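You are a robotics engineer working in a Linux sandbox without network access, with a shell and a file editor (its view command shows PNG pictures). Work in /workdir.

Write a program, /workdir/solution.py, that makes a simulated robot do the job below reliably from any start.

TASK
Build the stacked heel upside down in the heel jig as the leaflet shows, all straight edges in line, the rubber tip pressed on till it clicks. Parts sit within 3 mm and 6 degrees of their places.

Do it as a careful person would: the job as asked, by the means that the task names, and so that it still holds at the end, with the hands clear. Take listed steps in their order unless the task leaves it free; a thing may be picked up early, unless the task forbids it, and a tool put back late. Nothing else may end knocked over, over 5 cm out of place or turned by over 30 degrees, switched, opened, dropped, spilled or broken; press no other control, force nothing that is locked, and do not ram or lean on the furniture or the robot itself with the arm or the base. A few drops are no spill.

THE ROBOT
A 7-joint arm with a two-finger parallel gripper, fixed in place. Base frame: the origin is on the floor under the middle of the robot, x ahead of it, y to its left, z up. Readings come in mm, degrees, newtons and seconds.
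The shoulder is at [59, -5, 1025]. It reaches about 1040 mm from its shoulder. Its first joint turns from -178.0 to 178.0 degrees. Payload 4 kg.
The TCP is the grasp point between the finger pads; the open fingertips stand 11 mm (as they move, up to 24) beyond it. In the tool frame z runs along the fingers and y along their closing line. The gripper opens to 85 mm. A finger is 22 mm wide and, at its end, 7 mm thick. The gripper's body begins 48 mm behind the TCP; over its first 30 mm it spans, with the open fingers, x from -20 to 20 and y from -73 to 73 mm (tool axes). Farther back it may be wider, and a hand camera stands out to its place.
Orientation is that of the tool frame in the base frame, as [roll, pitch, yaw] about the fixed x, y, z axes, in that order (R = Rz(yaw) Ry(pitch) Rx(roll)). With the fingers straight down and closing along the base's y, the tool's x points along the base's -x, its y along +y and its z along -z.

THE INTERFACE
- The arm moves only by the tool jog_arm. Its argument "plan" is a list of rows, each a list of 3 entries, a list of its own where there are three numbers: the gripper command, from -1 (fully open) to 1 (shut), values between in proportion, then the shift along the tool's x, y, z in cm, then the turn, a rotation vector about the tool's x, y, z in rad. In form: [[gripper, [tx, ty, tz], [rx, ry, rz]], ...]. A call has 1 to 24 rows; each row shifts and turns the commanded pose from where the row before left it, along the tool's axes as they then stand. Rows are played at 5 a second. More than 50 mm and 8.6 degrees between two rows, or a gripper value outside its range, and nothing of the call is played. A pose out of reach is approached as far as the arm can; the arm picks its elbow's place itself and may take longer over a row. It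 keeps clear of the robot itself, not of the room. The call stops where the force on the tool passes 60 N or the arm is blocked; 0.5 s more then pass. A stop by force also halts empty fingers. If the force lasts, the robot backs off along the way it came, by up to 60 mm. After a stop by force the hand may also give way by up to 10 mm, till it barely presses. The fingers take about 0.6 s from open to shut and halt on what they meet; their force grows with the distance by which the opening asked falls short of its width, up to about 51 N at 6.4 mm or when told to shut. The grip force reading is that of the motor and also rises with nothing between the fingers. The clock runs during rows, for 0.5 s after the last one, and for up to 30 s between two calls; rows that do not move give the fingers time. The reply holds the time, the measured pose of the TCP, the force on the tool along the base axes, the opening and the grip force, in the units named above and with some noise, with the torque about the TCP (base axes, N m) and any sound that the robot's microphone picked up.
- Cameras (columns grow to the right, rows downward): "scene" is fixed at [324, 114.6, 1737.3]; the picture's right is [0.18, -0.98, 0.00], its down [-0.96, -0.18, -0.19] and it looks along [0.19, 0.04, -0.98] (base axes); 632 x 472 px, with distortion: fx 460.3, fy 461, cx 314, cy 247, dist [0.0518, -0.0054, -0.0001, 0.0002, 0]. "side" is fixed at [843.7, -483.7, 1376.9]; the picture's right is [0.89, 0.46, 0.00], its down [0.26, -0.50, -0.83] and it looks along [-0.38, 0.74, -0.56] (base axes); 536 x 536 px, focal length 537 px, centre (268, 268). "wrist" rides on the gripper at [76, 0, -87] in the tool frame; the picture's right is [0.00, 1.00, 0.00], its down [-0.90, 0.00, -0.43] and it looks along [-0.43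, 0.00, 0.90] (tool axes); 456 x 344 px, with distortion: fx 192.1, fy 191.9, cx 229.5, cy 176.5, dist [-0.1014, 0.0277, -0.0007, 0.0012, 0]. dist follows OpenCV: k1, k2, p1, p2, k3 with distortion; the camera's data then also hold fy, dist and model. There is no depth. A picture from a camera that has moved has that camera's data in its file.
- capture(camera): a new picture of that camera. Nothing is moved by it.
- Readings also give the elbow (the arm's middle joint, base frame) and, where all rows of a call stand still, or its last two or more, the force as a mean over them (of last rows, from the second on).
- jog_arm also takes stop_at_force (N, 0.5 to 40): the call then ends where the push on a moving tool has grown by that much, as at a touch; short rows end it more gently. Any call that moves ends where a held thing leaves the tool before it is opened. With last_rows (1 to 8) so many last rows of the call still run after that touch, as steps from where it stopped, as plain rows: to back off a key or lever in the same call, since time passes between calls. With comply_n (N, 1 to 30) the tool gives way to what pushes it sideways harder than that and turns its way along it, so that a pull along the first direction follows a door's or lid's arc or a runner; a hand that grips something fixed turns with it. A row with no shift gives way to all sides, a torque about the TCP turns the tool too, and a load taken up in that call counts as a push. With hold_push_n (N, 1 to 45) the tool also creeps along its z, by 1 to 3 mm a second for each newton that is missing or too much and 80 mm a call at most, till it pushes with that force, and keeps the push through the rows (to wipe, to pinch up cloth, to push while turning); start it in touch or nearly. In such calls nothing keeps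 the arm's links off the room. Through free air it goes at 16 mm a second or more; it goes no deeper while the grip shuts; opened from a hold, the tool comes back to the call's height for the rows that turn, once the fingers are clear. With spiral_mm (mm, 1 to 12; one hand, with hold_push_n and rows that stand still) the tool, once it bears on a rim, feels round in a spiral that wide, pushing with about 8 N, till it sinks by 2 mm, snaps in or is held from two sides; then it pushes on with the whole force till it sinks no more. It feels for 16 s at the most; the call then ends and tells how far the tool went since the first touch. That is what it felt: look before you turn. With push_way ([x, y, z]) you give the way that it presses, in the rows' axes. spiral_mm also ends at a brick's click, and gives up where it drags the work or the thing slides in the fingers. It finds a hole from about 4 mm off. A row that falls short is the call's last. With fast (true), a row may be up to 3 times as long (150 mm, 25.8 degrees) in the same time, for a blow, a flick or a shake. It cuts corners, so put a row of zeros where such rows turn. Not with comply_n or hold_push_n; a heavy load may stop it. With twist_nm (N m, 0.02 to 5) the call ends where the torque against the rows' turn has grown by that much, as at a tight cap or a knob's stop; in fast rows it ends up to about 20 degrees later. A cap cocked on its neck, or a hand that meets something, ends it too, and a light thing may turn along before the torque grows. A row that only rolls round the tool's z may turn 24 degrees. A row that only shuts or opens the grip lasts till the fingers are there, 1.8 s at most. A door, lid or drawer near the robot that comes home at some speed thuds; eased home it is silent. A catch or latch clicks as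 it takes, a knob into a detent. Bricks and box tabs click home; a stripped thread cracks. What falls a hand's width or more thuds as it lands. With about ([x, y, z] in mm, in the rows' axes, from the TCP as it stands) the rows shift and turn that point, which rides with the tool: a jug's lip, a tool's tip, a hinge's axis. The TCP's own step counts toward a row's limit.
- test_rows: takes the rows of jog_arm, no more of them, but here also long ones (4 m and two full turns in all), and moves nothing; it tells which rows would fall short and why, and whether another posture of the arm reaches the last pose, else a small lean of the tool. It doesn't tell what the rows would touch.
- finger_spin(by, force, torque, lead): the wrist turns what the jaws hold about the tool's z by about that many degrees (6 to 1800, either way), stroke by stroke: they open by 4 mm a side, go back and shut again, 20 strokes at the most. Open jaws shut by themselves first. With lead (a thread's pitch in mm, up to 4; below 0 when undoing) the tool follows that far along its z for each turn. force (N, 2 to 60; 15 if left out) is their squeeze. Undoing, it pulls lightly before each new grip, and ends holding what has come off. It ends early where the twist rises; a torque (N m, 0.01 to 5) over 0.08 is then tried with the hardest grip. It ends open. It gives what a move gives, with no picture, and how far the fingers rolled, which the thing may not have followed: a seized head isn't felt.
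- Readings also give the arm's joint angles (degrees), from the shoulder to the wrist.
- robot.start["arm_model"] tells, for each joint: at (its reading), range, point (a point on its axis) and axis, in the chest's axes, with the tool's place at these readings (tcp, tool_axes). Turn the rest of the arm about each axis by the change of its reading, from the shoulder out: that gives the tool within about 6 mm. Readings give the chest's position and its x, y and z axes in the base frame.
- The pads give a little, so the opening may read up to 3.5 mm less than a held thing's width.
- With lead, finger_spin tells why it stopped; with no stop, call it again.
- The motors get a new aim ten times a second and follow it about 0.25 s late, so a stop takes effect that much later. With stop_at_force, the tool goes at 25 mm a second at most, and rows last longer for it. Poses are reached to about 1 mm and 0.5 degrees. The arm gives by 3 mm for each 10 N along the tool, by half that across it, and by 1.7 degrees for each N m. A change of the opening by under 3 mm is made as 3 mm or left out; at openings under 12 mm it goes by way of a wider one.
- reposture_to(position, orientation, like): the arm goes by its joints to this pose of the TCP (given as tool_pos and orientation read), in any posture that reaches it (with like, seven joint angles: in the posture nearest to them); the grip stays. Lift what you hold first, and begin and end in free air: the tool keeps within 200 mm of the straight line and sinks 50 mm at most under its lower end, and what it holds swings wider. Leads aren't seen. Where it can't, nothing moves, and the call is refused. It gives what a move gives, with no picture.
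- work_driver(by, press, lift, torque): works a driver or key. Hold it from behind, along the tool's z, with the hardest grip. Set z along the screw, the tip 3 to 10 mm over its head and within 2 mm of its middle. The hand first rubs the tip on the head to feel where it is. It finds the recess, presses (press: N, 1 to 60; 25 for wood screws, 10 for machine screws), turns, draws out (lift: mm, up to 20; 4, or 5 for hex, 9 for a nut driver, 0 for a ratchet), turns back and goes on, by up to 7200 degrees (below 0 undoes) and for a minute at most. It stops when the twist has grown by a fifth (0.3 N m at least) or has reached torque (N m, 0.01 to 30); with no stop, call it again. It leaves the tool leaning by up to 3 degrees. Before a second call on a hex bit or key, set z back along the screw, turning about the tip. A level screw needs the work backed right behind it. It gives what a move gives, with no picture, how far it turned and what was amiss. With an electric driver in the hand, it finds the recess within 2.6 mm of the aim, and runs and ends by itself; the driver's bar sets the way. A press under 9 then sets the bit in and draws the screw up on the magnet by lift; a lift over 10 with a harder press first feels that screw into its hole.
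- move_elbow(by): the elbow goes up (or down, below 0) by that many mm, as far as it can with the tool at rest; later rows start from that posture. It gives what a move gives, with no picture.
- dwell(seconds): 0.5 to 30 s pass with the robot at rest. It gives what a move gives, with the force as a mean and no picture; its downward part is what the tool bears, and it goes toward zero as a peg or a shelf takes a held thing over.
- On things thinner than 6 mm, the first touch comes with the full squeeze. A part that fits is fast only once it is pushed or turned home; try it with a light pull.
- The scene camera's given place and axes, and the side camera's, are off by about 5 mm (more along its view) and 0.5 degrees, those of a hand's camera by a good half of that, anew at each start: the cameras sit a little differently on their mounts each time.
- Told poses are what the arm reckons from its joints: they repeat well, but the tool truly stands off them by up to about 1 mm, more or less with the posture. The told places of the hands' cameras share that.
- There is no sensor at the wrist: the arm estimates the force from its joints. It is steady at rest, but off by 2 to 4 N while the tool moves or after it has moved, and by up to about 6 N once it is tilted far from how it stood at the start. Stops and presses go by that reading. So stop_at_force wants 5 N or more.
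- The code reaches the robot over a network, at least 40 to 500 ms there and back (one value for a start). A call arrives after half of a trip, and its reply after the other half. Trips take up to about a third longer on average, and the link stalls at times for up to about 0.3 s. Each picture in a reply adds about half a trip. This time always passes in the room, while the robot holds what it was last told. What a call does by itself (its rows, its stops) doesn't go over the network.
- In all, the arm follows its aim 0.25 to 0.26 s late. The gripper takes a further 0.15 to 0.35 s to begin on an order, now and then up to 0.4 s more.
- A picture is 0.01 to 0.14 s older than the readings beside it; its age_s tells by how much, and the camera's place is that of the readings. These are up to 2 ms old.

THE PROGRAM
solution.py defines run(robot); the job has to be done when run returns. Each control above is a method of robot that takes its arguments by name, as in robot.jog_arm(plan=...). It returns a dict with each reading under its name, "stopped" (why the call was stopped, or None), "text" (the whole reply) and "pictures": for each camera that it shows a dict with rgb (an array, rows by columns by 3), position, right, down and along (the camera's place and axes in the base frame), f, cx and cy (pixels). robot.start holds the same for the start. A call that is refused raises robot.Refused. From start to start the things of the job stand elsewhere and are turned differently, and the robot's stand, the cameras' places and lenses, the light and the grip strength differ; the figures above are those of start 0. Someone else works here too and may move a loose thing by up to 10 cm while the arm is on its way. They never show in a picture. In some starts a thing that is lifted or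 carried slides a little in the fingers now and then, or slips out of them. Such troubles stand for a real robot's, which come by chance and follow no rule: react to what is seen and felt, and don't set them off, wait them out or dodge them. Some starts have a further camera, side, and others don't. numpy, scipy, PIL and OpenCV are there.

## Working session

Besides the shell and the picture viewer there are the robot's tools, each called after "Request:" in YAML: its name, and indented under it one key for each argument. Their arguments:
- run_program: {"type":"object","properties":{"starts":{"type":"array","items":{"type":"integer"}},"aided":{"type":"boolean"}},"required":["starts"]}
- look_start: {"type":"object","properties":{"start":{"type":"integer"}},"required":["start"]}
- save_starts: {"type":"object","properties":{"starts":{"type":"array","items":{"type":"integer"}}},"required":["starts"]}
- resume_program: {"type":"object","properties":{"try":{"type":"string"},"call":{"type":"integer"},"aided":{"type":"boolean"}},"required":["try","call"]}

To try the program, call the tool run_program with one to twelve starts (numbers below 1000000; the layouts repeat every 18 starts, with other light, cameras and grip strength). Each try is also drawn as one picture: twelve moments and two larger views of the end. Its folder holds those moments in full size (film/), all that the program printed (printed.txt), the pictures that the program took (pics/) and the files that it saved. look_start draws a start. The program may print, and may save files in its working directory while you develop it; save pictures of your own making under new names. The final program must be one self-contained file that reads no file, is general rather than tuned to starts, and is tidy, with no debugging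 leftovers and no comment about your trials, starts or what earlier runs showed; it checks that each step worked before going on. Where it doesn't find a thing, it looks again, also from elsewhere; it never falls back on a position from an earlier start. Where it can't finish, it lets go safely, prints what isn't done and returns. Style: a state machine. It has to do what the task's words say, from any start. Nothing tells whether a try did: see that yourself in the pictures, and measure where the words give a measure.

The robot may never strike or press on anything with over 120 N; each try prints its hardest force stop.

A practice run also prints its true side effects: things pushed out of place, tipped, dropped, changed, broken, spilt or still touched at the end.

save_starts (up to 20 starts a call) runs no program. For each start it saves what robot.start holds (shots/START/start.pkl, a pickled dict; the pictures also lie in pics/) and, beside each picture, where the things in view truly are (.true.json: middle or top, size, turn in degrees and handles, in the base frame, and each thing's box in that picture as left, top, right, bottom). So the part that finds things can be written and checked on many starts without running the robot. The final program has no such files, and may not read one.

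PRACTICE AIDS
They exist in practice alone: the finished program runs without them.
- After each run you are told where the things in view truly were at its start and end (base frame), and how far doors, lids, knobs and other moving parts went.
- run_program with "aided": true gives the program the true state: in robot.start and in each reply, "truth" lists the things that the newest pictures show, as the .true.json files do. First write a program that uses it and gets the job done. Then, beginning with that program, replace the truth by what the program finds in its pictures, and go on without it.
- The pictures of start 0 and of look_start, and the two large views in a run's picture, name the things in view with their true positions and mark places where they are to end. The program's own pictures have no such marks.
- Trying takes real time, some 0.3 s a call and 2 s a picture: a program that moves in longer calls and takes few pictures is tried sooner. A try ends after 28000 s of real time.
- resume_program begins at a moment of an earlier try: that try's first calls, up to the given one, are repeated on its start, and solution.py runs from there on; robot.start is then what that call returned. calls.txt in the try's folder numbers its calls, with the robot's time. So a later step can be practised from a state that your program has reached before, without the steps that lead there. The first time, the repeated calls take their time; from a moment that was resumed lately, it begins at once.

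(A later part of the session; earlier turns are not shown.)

View /workdir/w/l.png

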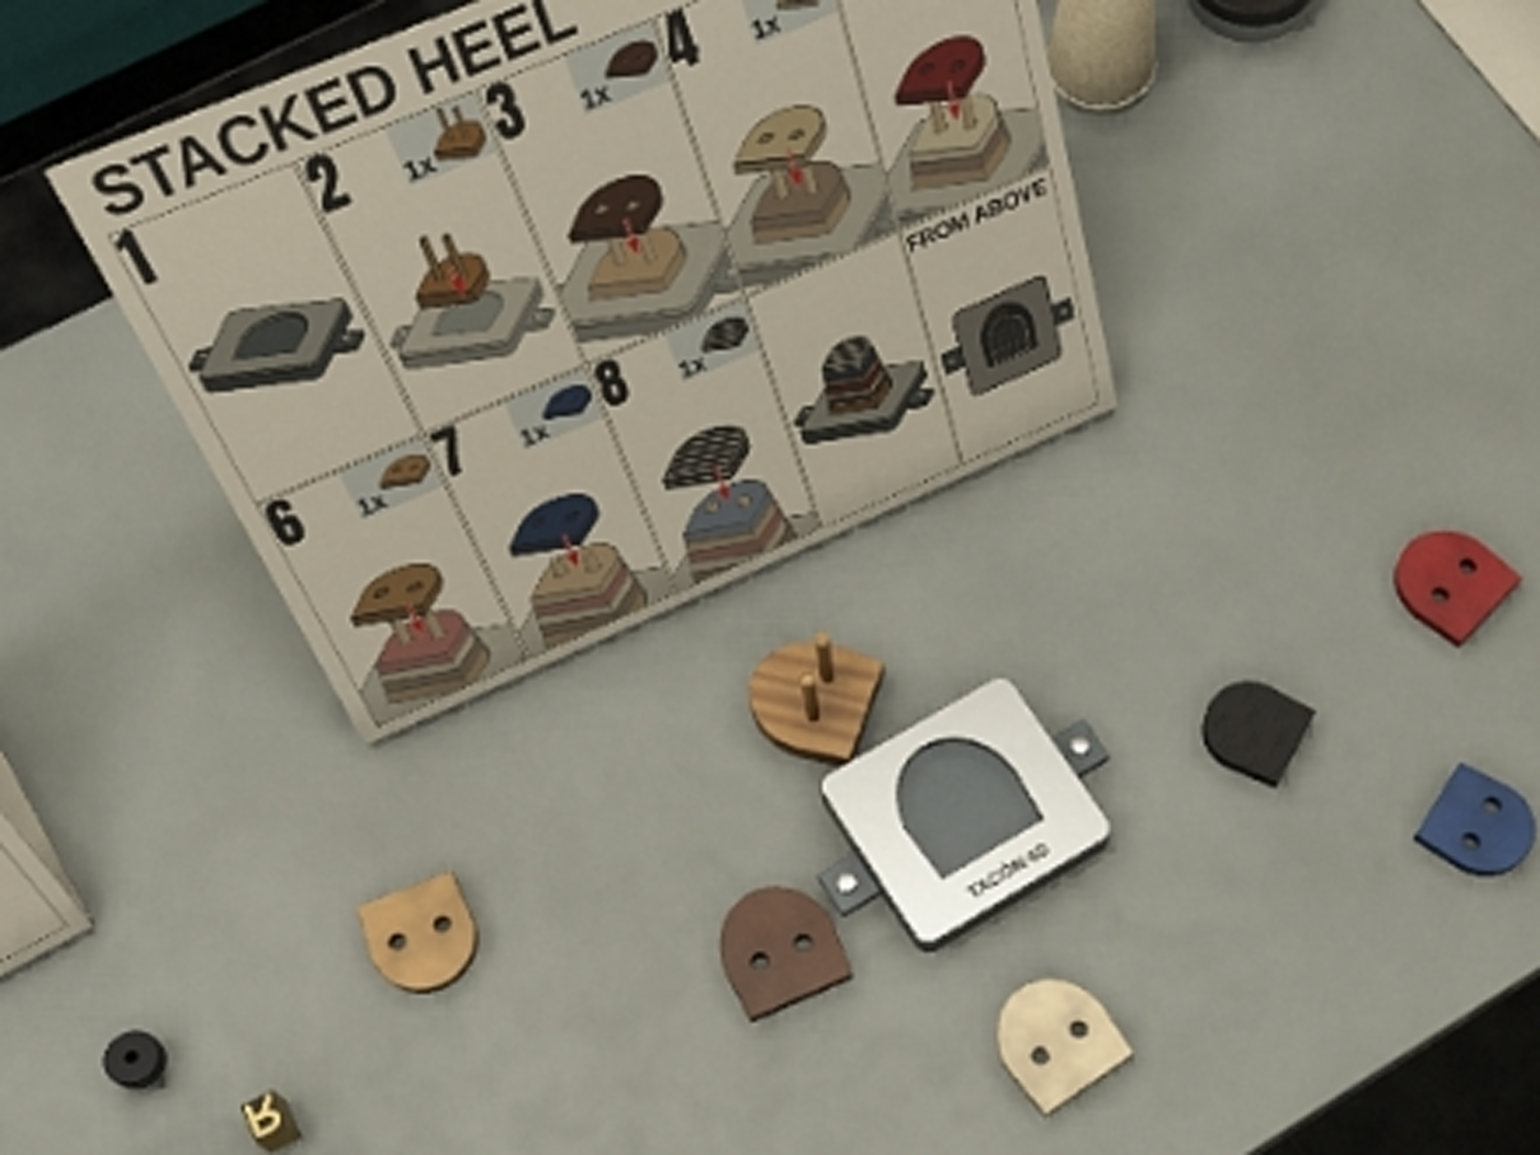

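View /workdir/w/s.png

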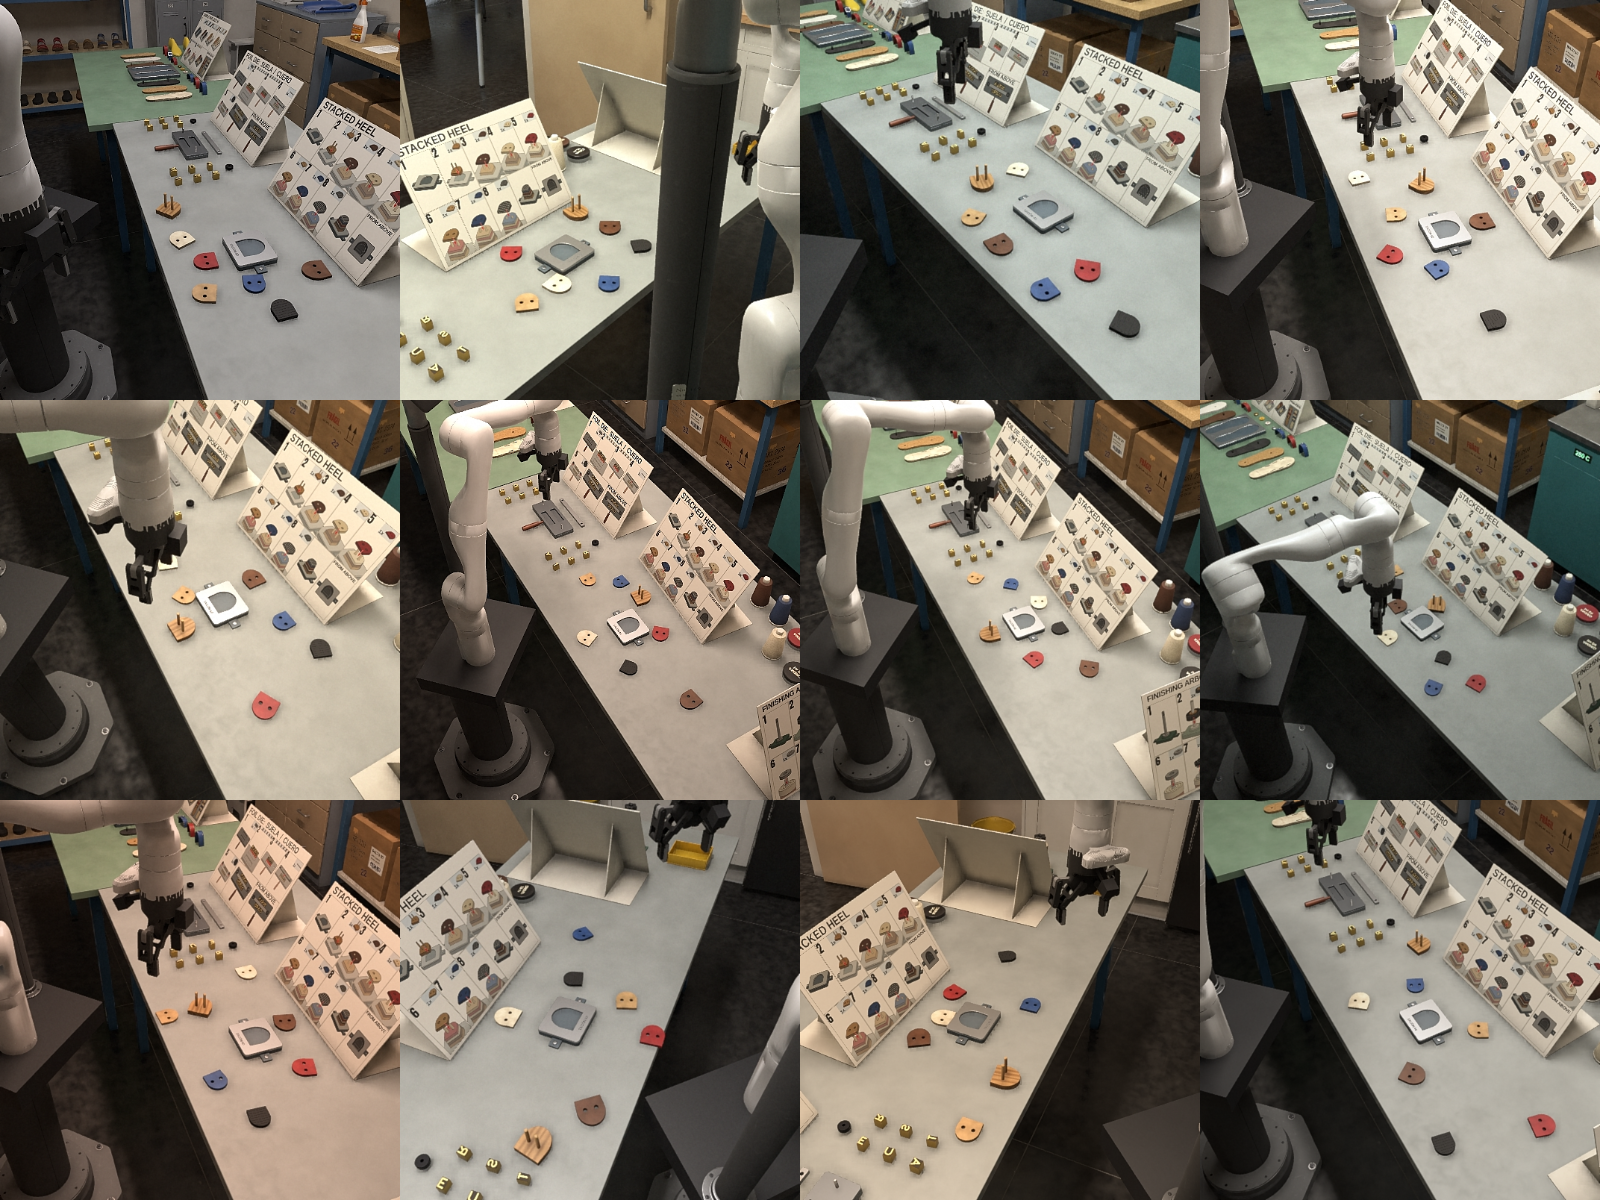

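```bash
cd /workdir; cat > w/geo.py <<'E'
import numpy as np, cv2, pickle, json
def Kd(p):
    return np.array([[p['f'],0,p['cx']],[0,p.get('fy',p['f']),p['cy']],[0,0,1.]]), np.array(p.get('dist',[0]*5),float)
def proj(p,X):
    X=np.asarray(X,float).reshape(-1,3); R=np.array([p['right'],p['down'],p['along']])
    c=(X-p['position'])@R.T; x=c[:,0]/c[:,2]; y=c[:,1]/c[:,2]
    K,d=Kd(p); r2=x*x+y*y; g=1+d[0]*r2+d[1]*r2*r2+d[4]*r2**3
    xd=x*g+2*d[2]*x*y+d[3]*(r2+2*x*x); yd=y*g+d[2]*(r2+2*y*y)+2*d[3]*x*y
    return np.c_[K[0,0]*xd+K[0,2],K[1,1]*yd+K[1,2]]
def back(p,uv,z):
    K,d=Kd(p); n=cv2.undistortPoints(np.array(uv,float).reshape(-1,1,2),K,d).reshape(-1,2)
    R=np.array([p['right'],p['down'],p['along']]); r=np.c_[n,np.ones(len(n))]@R
    return p['position']+r*((z-p['position'][2])/r[:,2])[:,None]
def rect(p,c,yaw,z,half,res):
    hx,hy=(half,half) if np.isscalar(half) else half
    u=np.arange(-hx,hx,res); v=np.arange(hy,-hy,-res); U,V=np.meshgrid(u,v); a=np.radians(yaw)
    X=np.c_[(c[0]+U*np.cos(a)-V*np.sin(a)).ravel(),(c[1]+U*np.sin(a)+V*np.cos(a)).ravel(),np.full(U.size,z)]
    m=proj(p,X).astype(np.float32).reshape(*U.shape,2)
    return cv2.remap(p['rgb'],m[...,0],m[...,1],cv2.INTER_CUBIC)
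def start(i): return pickle.load(open(f'/workdir/shots/{i}/start.pkl','rb'))
def truth(i):
    T={}
    for c in ['scene','side','wrist']:
        try:
            for t in json.load(open(f'/workdir/shots/{i}/pics/000_{c}.true.json'))['things']: T[(t['name'],tuple(t['size']))]=t
        except Exception: pass
    return T
E
cat > solution.py <<'E'
import numpy as np, pickle
from scipy.spatial.transform import Rotation as Rot
def down(yaw): return Rot.from_euler('xyz',[180,0,yaw],degrees=True).as_matrix()
def run(robot):
    S={'r':robot.start}; log=[]
    def pose():
        r=S['r']; return np.array(r['tool_pos']),Rot.from_euler('xyz',r['orientation'],degrees=True).as_matrix()
    def move(p,R,g=-1,step=40,**k):
        p0,R0=pose(); p=np.array(p,float); rv=Rot.from_matrix(R0.T@R).as_rotvec()
        n=int(max(1,np.ceil(np.linalg.norm(p-p0)/step),np.ceil(np.linalg.norm(rv)/0.14)))
        rows=[];Rc=R0
        for i in range(n):
            rows.append([g,list(Rc.T@(p-p0)/n/10),list(rv/n)]); Rc=Rc@Rot.from_rotvec(rv/n).as_matrix()
        for i in range(0,n,24): S['r']=robot.jog_arm(plan=rows[i:i+24],**k)
        r=S['r']; print('move',p.round(1),n,'->',r['tool_pos'],r['orientation'],r['joint angles'],r['time'],r['stopped'],list(r['pictures']),r['contact_force'],r['opening'])
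    def cap(c='wrist'):
        r=robot.capture(camera=c); S['r']=r; print('  cap',r['tool_pos'],r['orientation'],r['time']); log.append(r)
    J=np.array([620,218.])
    move([*J,980],down(180)); print(S['r']['text']); cap(); print(S['r']['text'])
    for z,yaw in [(900,180),(840,180),(800,180),(800,225),(850,225),(850,135),(850,90),(850,135),(850,225),(850,315)]:
        move([*J,z],down(yaw)); cap()
    move([448,183,860],down(246)); cap()
    move([448,183,800],down(246)); cap()
    move([448,183,775],down(246)); cap()
    move([448,183,870],down(246)); cap()
    move([362,278,870],down(265)); cap()
    move([362,278,810],down(265)); cap()
    move([362,278,900],down(265)); cap()
    for g in [-0.6,-0.4,-0.2,0,0.5,1]:
        move([362,278,900],down(265),g); cap(); cap('side')
    move([741,82,860],down(225)); cap()
    move([741,82,790],down(225)); cap()
    move([741,82,900],down(225)); cap('scene')
    pickle.dump(log,open('log.pkl','wb'))
E
python3 -c "
import sys; sys.path.insert(0,'w')
from geo import *
p=start(0)['pictures']['scene']; print(back(p,[[288,200]],756))"
```

```text
[[608.66038642 226.15464019 756.        ]]
```

```bash
cd /workdir; sed -i 's/\[620,218.\]/[609,226.]/' solution.py
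```

```text
(no output)
```

Request:
run_program:
  starts: [0]
  aided: true

```text
start 0: the program crashed; ended at 4 s after 2 calls; force stops 0; side effects: none; picture: runs/002_start0/film.png
truly, at the start (base frame, mm): heel seat middle [362.0, 278.0, 769.0], turned -5.0 degrees; heel lift middle [770.0, 224.0, 744.0], turned 130.0 degrees; heel lift middle [448.0, 183.0, 744.0], turned 66.0 degrees; heel lift middle [539.0, 138.0, 744.0], turned 128.0 degrees; heel lift middle [581.0, 49.0, 744.0], turned 113.0 degrees; heel lift middle [665.0, 123.0, 744.0], turned -148.0 degrees; rubber heel tip middle [741.0, 82.0, 745.0], turned 45.0 degrees
truly, at the end (base frame, mm): heel seat middle [362.0, 278.0, 769.0], turned -5.0 degrees; heel lift middle [770.0, 224.0, 744.0], turned 130.0 degrees; heel lift middle [448.0, 183.0, 744.0], turned 66.0 degrees; heel lift middle [539.0, 138.0, 744.0], turned 128.0 degrees; heel lift middle [581.0, 49.0, 744.0], turned 113.0 degrees; heel lift middle [665.0, 123.0, 744.0], turned -148.0 degrees; rubber heel tip middle [741.0, 82.0, 745.0], turned 45.0 degrees; leaflet middle [777.0, 432.0, 873.0], turned -43.0 degrees; letter s type middle [353.0, 453.0, 752.0], turned -40.0 degrees; letter r type middle [396.0, 495.0, 752.0], turned 131.0 degrees; letter t type middle [311.0, 410.0, 752.0], turned -35.0 degrees
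move [609. 226. 980.] 13 -> [609.4, 225.5, 981.2] [180.0, 0.1, 179.9] [47.8, 53.3, 69.0, 57.8, -48.6, 94.3, -175.5] 3.9 None [] [-1.0, 0.6, 1.1] 85.3
time: 3.9
tool_pos: [609.4, 225.5, 981.2]
orientation: [180.0, 0.1, 179.9]
contact_force: [-1.0, 0.6, 1.1]
moment: [-0.1, 0.0, 0.17]
opening: 85.3
grasp_force: 0.0
joint angles: [47.8, 53.3, 69.0, 57.8, -48.6, 94.3, -175.5]
elbow: [296.0, 245.9, 1272.0]
joints allow a turn about the tool's z of: [0.0, -360.0]
chest position: [-0.0, 0.1, 1024.8]
chest axes: [[1.0, 0.0, 0.0], [0.0, 1.0, 0.0], [0.0, 0.0, 1.0]]
Traceback (most recent call last):
  File "solution.py", line 19, in run
    move([*J,980],down(180)); print(S['r']['text']); cap(); print(S['r']['text'])
                                                     ~~~^^
  File "solution.py", line 17, in cap
    r=robot.capture(camera=c); S['r']=r; print('  cap',r['tool_pos'],r['orientation'],r['time']); log.append(r)
                                                       ~^^^^^^^^^^^^
KeyError: 'tool_pos'
```

```bash
cd /workdir; cat > solution.py <<'E'
import numpy as np, pickle
from scipy.spatial.transform import Rotation as Rot
def down(yaw): return Rot.from_euler('xyz',[180,0,yaw],degrees=True).as_matrix()
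def run(robot):
    S={'r':robot.start,'yaw':-180.}; log=[]
    def pose():
        r=S['r']; return np.array(r['tool_pos']),Rot.from_euler('xyz',r['orientation'],degrees=True).as_matrix()
    def move(p,yaw,g=-1,step=40,**k):
        p0,R0=pose(); p=np.array(p,float); y0=S['yaw']
        n=int(max(1,np.ceil(np.linalg.norm(p-p0)/step),np.ceil(abs(yaw-y0)/8)))
        rows=[];Rc=R0
        for i in range(n):
            Rn=down(y0+(yaw-y0)*(i+1)/n)
            rows.append([g,list(Rc.T@(p-p0)/n/10),list(Rot.from_matrix(Rc.T@Rn).as_rotvec())]); Rc=Rn
        for i in range(0,n,24): S['r']=robot.jog_arm(plan=rows[i:i+24],**k)
        S['yaw']=yaw
        r=S['r']; print('move',p.round(1),yaw,n,'->',r['tool_pos'],r['orientation'],r['joint angles'],r['time'],r['stopped'],list(r['pictures']),r['contact_force'],r['opening'])
        S['r']=r=robot.dwell(seconds=0.6); print('     dwell',r['tool_pos'],r['orientation'],r['contact_force'],r['opening'])
    def cap(c='wrist'):
        r=robot.capture(camera=c); r['state']=S['r']; log.append(r)
    J=np.array([609,226.])
    move([*J,980],-135); cap(); print({k:v for k,v in log[0].items() if k not in('pictures','state')})
    for z,yaw in [(900,-135),(840,-135),(800,-135),(850,-90),(850,-45),(850,0),(850,45),(850,90),(850,135),(850,180)]:
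        move([*J,z],yaw); cap()
    move([448,183,860],156); cap()
    move([448,183,800],156); cap()
    move([448,183,775],156); cap()
    move([448,183,870],156); cap()
    move([362,278,870],85); cap()
    move([362,278,810],85); cap()
    move([362,278,900],85); cap()
    for g in [-0.6,-0.4,-0.2,0,0.5,1]:
        move([362,278,900],85,g); cap(); cap('side')
    move([741,82,860],135); cap()
    move([741,82,790],135); cap()
    move([741,82,900],135); cap('scene')
    pickle.dump(log,open('log.pkl','wb'))
E
```

```text
(no output)
```

Request:
run_program:
  starts: [0]
  aided: true

```text
start 0: the program ran to its end; ended at 76 s after 87 calls; force stops 0; side effects: none; picture: runs/003_start0/film.png
truly, at the start (base frame, mm): heel seat middle [362.0, 278.0, 769.0], turned -5.0 degrees; heel lift middle [770.0, 224.0, 744.0], turned 130.0 degrees; heel lift middle [448.0, 183.0, 744.0], turned 66.0 degrees; heel lift middle [539.0, 138.0, 744.0], turned 128.0 degrees; heel lift middle [581.0, 49.0, 744.0], turned 113.0 degrees; heel lift middle [665.0, 123.0, 744.0], turned -148.0 degrees; rubber heel tip middle [741.0, 82.0, 745.0], turned 45.0 degrees
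truly, at the end (base frame, mm): heel seat middle [362.0, 278.0, 769.0], turned -5.0 degrees; heel lift middle [770.0, 224.0, 744.0], turned 130.0 degrees; heel lift middle [448.0, 183.0, 744.0], turned 66.0 degrees; heel lift middle [539.0, 138.0, 744.0], turned 128.0 degrees; heel lift middle [581.0, 49.0, 744.0], turned 113.0 degrees; heel lift middle [665.0, 123.0, 744.0], turned -148.0 degrees; rubber heel tip middle [741.0, 82.0, 745.0], turned 45.0 degrees; leaflet middle [777.0, 432.0, 873.0], turned -43.0 degrees; thread cone middle [1064.0, 244.0, 796.0], turned -135.0 degrees; polish tin middle [1135.0, 173.0, 753.0], turned 143.0 degrees
.0] 85.3
move [362. 278. 810.] 85 2 -> [362.7, 277.8, 810.4] [-179.9, 0.1, 85.0] [17.9, 39.1, -36.0, 110.7, 34.0, 41.4, 10.9] 47.2 None [] [-0.2, 0.5, 0.5] 85.3
     dwell [362.8, 278.0, 810.7] [-180.0, 0.0, 85.0] [-0.2, 0.5, 0.3] 85.3
move [362. 278. 900.] 85 3 -> [361.1, 277.8, 899.8] [179.9, -0.1, 85.0] [12.6, 30.2, -43.1, 105.3, 25.2, 54.2, 18.1] 49.8 None [] [0.6, 1.5, -0.1] 85.3
     dwell [361.1, 277.9, 899.4] [179.9, -0.1, 85.0] [0.6, 1.6, -0.1] 85.3
move [362. 278. 900.] 85 1 -> [362.1, 277.9, 900.4] [179.9, -0.1, 85.0] [12.6, 30.3, -43.1, 105.0, 25.1, 54.4, 18.3] 52.4 None [] [1.3, 1.6, 0.4] 67.9
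     dwell [362.2, 277.9, 900.5] [179.9, -0.1, 85.0] [1.3, 1.6, 0.4] 67.9
move [362. 278. 900.] 85 1 -> [362.1, 278.0, 899.5] [179.9, -0.1, 85.0] [12.7, 30.4, -43.0, 105.1, 25.2, 54.3, 18.2] 55.0 None [] [1.6, 1.8, 0.5] 60.0
     dwell [362.1, 278.0, 899.6] [179.9, -0.1, 85.0] [1.6, 1.8, 0.5] 60.0
move [362. 278. 900.] 85 1 -> [362.0, 278.2, 900.6] [179.9, -0.1, 85.0] [12.6, 30.3, -43.1, 105.0, 25.1, 54.4, 18.3] 57.6 None [] [1.7, 1.8, 0.1] 51.3
     dwell [361.9, 278.2, 900.5] [179.9, -0.1, 85.0] [1.7, 1.9, 0.2] 51.3
move [362. 278. 900.] 85 1 -> [362.2, 278.2, 899.9] [-179.7, 0.5, 85.0] [13.1, 30.8, -42.9, 104.4, 25.1, 55.4, 18.2] 60.3 None [] [1.0, 1.5, 0.5] 42.0
     dwell [362.3, 278.2, 900.0] [-179.7, 0.5, 85.0] [1.0, 1.5, 0.5] 42.0
move [362. 278. 900.] 85 1 -> [361.9, 277.8, 899.9] [179.9, -0.1, 85.0] [12.6, 30.3, -43.0, 105.2, 25.1, 54.3, 18.3] 63.0 None [] [0.8, 1.0, 0.7] 21.2
     dwell [362.0, 277.8, 899.9] [179.9, -0.1, 85.0] [0.9, 1.0, 0.7] 21.2
move [362. 278. 900.] 85 1 -> [362.0, 277.8, 899.9] [179.9, -0.1, 85.0] [12.6, 30.3, -43.0, 105.2, 25.1, 54.3, 18.3] 65.6 None [] [0.8, 1.0, 0.7] 0.0
     dwell [362.0, 277.8, 899.9] [179.9, -0.1, 85.0] [0.9, 1.0, 0.7] 0.0
move [741.  82. 860.] 135 11 -> [740.5, 81.2, 859.3] [-179.8, -0.2, 135.0] [-3.4, 68.5, -45.3, 33.9, 41.4, 86.8, 115.1] 70.1 None [] [-1.1, 0.8, -0.4] 84.7
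     dwell [740.5, 81.4, 859.8] [-179.9, -0.1, 135.0] [-1.2, 0.7, -0.3] 84.7
move [741.  82. 790.] 135 2 -> [741.4, 82.3, 790.1] [-179.8, -0.1, 134.9] [-4.8, 72.8, -46.1, 38.9, 44.4, 79.5, 112.3] 72.3 None [] [-0.2, 0.1, 1.3] 84.7
     dwell [741.2, 82.5, 790.3] [-179.9, -0.1, 135.0] [-0.1, 0.2, 0.7] 84.7
move [741.  82. 900.] 135 3 -> [739.7, 81.4, 900.3] [179.7, 0.1, 135.0] [-2.8, 66.3, -46.3, 30.6, 41.4, 91.0, 116.1] 74.8 None [] [-0.7, 0.5, 0.2] 84.7
     dwell [740.0, 81.5, 899.5] [179.8, 0.1, 135.0] [-0.5, 0.5, 1.0] 84.7
```

```bash
cd /workdir; ls runs/003_start0 runs/003_start0/pics | head -30; head -30 runs/003_start0/printed.txt | cut -c1-900; head -20 runs/003_start0/calls.txt | cut -c1-200; python3 -c "
import pickle,cv2,numpy as np
L=pickle.load(open('runs/003_start0/log.pkl','rb'))
ims=[r['pictures']['wrist']['rgb'][...,::-1] for r in L if 'wrist' in r['pictures']]
print(len(ims))
ims=ims[:20]
cv2.imwrite('w/a.png',np.vstack([np.hstack(ims[i:i+4]) for i in range(0,20,4)]))
"
```

```text
runs/003_start0:
calls.txt
film
film.png
log.pkl
pics
printed.txt
solution.py

runs/003_start0/pics:
000_scene.json
000_scene.png
000_side.json
000_side.png
000_wrist.json
000_wrist.png
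003_wrist.json
003_wrist.png
007_wrist.json
007_wrist.png
010_wrist.json
010_wrist.png
014_wrist.json
014_wrist.png
017_wrist.json
017_wrist.png
021_wrist.json
021_wrist.png
024_wrist.json
024_wrist.png
move [609. 226. 980.] -135 13 -> [608.7, 226.5, 979.6] [179.9, -0.1, -135.1] [28.3, 42.4, 13.6, 56.6, -9.3, 82.1, -151.9] 3.3 None [] [-0.1, 0.8, 0.6] 85.3
     dwell [608.7, 225.7, 980.0] [179.8, 0.0, -135.2] [0.0, 0.8, 0.6] 85.3
{'stopped': None, 'text': 'taken', 'taken': '', 'truth': [{'name': 'heel seat', 'centre': [362.0, 278.0, 769.0], 'size': [58.0, 60.0, 58.0], 'yaw': -5.0, 'tilt': 0, 'foot_top_z': [740.0, 798.0]}, {'name': 'heel lift', 'centre': [770.0, 224.0, 744.0], 'size': [56.0, 58.0, 8.0], 'yaw': 130.0, 'tilt': 0, 'foot_top_z': [740.0, 748.0]}, {'name': 'heel lift', 'centre': [448.0, 183.0, 744.0], 'size': [54.0, 56.0, 8.0], 'yaw': 66.0, 'tilt': 0, 'foot_top_z': [740.0, 748.0]}, {'name': 'heel lift', 'centre': [539.0, 138.0, 744.0], 'size': [52.0, 54.0, 8.0], 'yaw': 128.0, 'tilt': 0, 'foot_top_z': [740.0, 748.0]}, {'name': 'heel lift', 'centre': [581.0, 49.0, 744.0], 'size': [50.0, 52.0, 8.0], 'yaw': 113.0, 'tilt': 0, 'foot_top_z': [740.0, 748.0]}, {'name': 'heel lift', 'centre': [665.0, 123.0, 744.0], 'size': [48.0, 50.0, 8.0], 'yaw': -148.0, 'tilt': 0, 'foot_top_z': [740.0, 748.0]}, {'name': 'rubbe
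move [609. 226. 900.] -135 3 -> [608.6, 226.5, 899.9] [-179.7, 0.0, -134.8] [29.0, 45.4, 13.5, 65.9, -10.0, 69.6, -150.7] 5.7 None [] [0.5, 0.3, -0.1] 85.3
     dwell [608.6, 226.3, 900.3] [-179.7, 0.1, -134.9] [0.5, 0.3, -0.1] 85.3
move [609. 226. 840.] -135 2 -> [608.8, 226.0, 839.6] [-179.9, -0.2, -134.9] [28.8, 49.4, 13.2, 69.8, -11.2, 62.2, -149.8] 8.0 None [] [0.4, 0.6, 0.0] 85.3
     dwell [608.6, 225.9, 839.8] [-179.9, -0.2, -134.9] [0.1, 0.7, -0.1] 85.3
move [609. 226. 800.] -135 1 -> [609.8, 226.3, 800.5] [179.7, 0.2, -134.9] [27.9, 52.2, 11.5, 71.7, -11.2, 57.2, -149.5] 10.0 None [] [-0.1, 0.6, -0.1] 85.3
     dwell [609.2, 226.4, 800.0] [179.7, 0.1, -134.9] [-0.1, 0.6, -0.2] 85.3
move [609. 226. 850.] -90 6 -> [609.0, 225.9, 850.4] [-179.8, -0.1, -90.2] [23.2, 48.3, 1.8, 69.2, -1.4, 62.4, -111.5] 13.2 None [] [-0.4, -0.7, 0.5] 85.3
     dwell [609.1, 225.7, 850.4] [-179.8, -0.1, -90.1] [-0.5, -0.8, 0.4] 85.3
move [609. 226. 850.] -45 6 -> [609.4, 226.2, 849.3] [179.9, 0.0, -45.0] [17.3, 49.2, -10.0, 68.6, 8.5, 63.1, -72.8] 16.2 None [] [-0.5, -1.1, 1.3] 85.3
     dwell [609.3, 226.2, 849.3] [179.9, 0.0, -45.2] [-0.4, -1.0, 1.4] 85.3
move [609. 226. 850.] 0 6 -> [609.3, 225.3, 849.8] [-180.0, 0.0, 0.1] [12.5, 50.3, -20.1, 68.4, 17.1, 64.1, -33.2] 19.2 None [] [1.5, -0.1, 1.2] 85.3
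     dwell [608.9, 225.9, 850.2] [-180.0, 0.0, 0.0] [1.5, -0.3, 1.0] 85.3
move [609. 226. 850.] 45 6 -> [608.8, 225.9, 849.9] [179.9, -0.1, 45.4] [7.6, 52.4, -31.3, 68.4, 26.9, 66.1, 5.9] 22.3 None [] [-0.9, 0.7, 0.9] 85.3
     dwell [608.9, 225.7, 849.9] [179.9, 0.0, 45.2] [-0.9, 0.7, 0.9] 85.3
move [609. 226. 850.] 90 6 -> [608.7, 226.6, 849.2] [-179.9, 0.1, 90.0] [3.7, 55.4, -41.6, 67.8, 35.7, 69.3, 45.2] 25.5 None [] [0.5, -0.1, 0.3] 85.3
     dwell [608.8, 226.8, 849.6] [-179.9, 0.1, 89.8] [0.4, -0.1, 0.3] 85.3
move [609. 226. 850.] 135 6 -> [608.8, 225.5, 850.1] [179.9, -0.3, 135.3] [0.4, 58.1, -50.1, 67.7, 42.8, 72.2, 86.7] 28.5 None [] [-0.1, -0.6, 2.0] 85.3
     dwell [608.9, 225.6, 850.1] [179.9, -0.3, 135.1] [0.0, -0.6, 2.0] 85.3
move [609. 226. 850.] 180 6 -> [609.2, 225.8, 850.4] [179.8, 0.2, -179.9] [-2.0, 61.3, -58.7, 67.9, 50.6, 75.7, 127.5] 31.5 None [] [-0.5, 0.7, -0.2] 85.3
     dwell [609.2, 226.0, 850.5] [179.8, 0.2, -180.0] [-0.4, 0.7, -0.2] 85.3
move [448. 183. 860.] 156 5 -> [447.9, 182.4, 860.8] [-179.8, 0.6, 156.0] [-11.0, 43.8, -58.7, 104.4, 44.8, 58.4, 89.7] 34.4 None [] [-0.3, 0.7, 0.2] 85.3
     dwell [447.8, 182.5, 860.3] [-179.7, 0.3, 156.2] [-0.1, 0.4, -0.1] 85.3
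move [448. 183. 800.] 156 2 -> [448.6, 183.3, 799.3] [-179.9, -0.2, 156.0] [-7.9, 49.3, -52.8, 107.0, 50.8, 51.1, 85.6] 36.6 None [] [0.3, -0.2, -0.6] 85.3
     dwell [448.5, 183.5, 800.1] [-180.0, -0.1, 156.0] [0.1, -0.2, -0.7] 85.3
move [448. 183. 775.] 156 1 -> [447.8, 183.0, 774.4] [-179.9, -0.1, 156.1] [-7.0, 52.0, -51.1, 108.1, 54.6, 48.7, 82.6] 38.7 None [] [0.6, -0.5, 0.2] 85.3
     dwell [447.7, 182.7, 774.7] [180.0, -0.1, 156.0] [0.6, -0.5, 0.2] 85.3
move [448. 183. 870.] 156 3 -> [447.9, 182.7, 870.9] [180.0, -0.1, 156.0] [-12.0, 43.4, -60.0, 103.4, 43.4, 59.9, 91.1] 41.3 None [] [-0.5, 0.9, -0.9] 85.3
1 3.3 s jog_arm
2 4.5 s dwell
3 4.5 s capture
4 5.7 s jog_arm
5 6.9 s dwell
6 7.0 s capture
7 8.0 s jog_arm
8 9.2 s dwell
9 9.2 s capture
10 10.0 s jog_arm
11 11.2 s dwell
12 11.2 s capture
13 13.2 s jog_arm
14 14.3 s dwell
15 14.4 s capture
16 16.2 s jog_arm
17 17.4 s dwell
18 17.4 s capture
19 19.2 s jog_arm
20 20.4 s dwell
26
```

View /workdir/w/a.png

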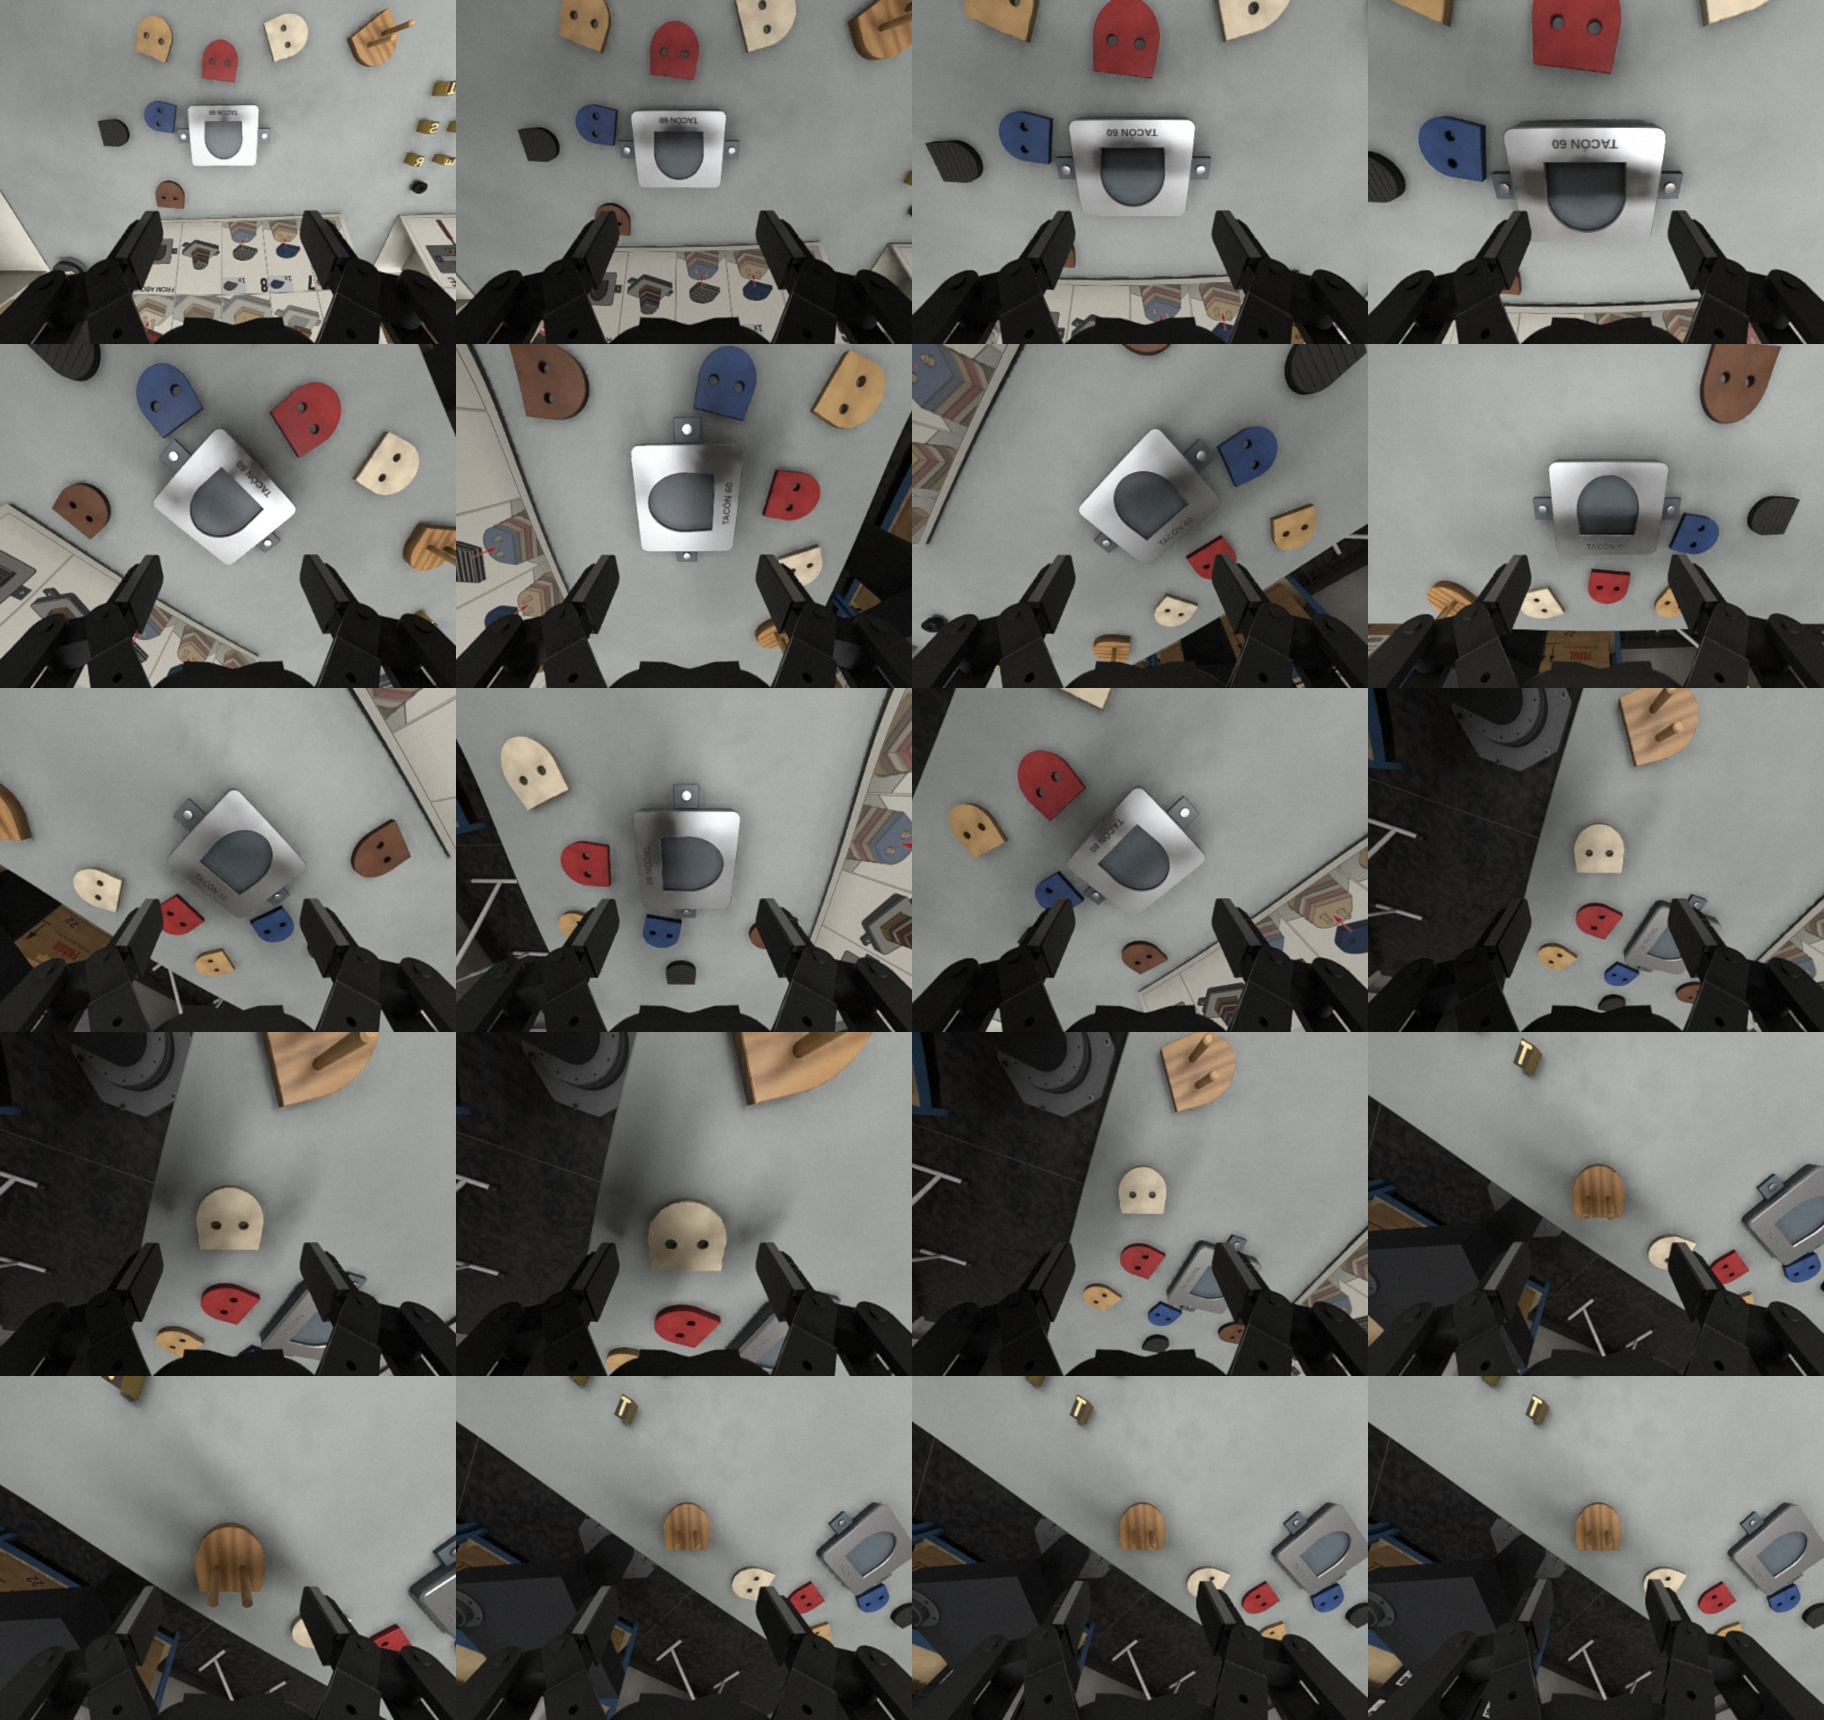

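```bash
cd /workdir; cat > w/a.py <<'E'
import sys; sys.path.insert(0,'w')
from geo import *
L=pickle.load(open('runs/003_start0/log.pkl','rb'))
W=[r['pictures']['wrist'] for r in L if 'wrist' in r['pictures']]
def grid(im,half,res):
    im=im.copy()
    for k in range(-int(half//10),int(half//10)+1):
        x=int(round((half+10*k)/res)); c=(0,255,0) if k==0 else (255,255,0)
        im[::4,min(x,im.shape[1]-1)]=c; im[min(x,im.shape[0]-1),::4]=c
    return im
a=[grid(rect(W[i],(609,226),-45,z,80,.25),80,.25) for i,z in[(3,756),(2,756),(5,756)]]
b=[grid(rect(W[12],(448,183),66,748,40,.125),40,.125),grid(rect(W[16],(362,278),-5,752,40,.125),40,.125),grid(rect(W[-1],(741,82),45,750,40,.125),40,.125)]
cv2.imwrite('w/a.png',np.vstack([np.hstack(a),np.hstack(b)])[...,::-1])
E
python3 w/a.py
```

```text
(no output)
```

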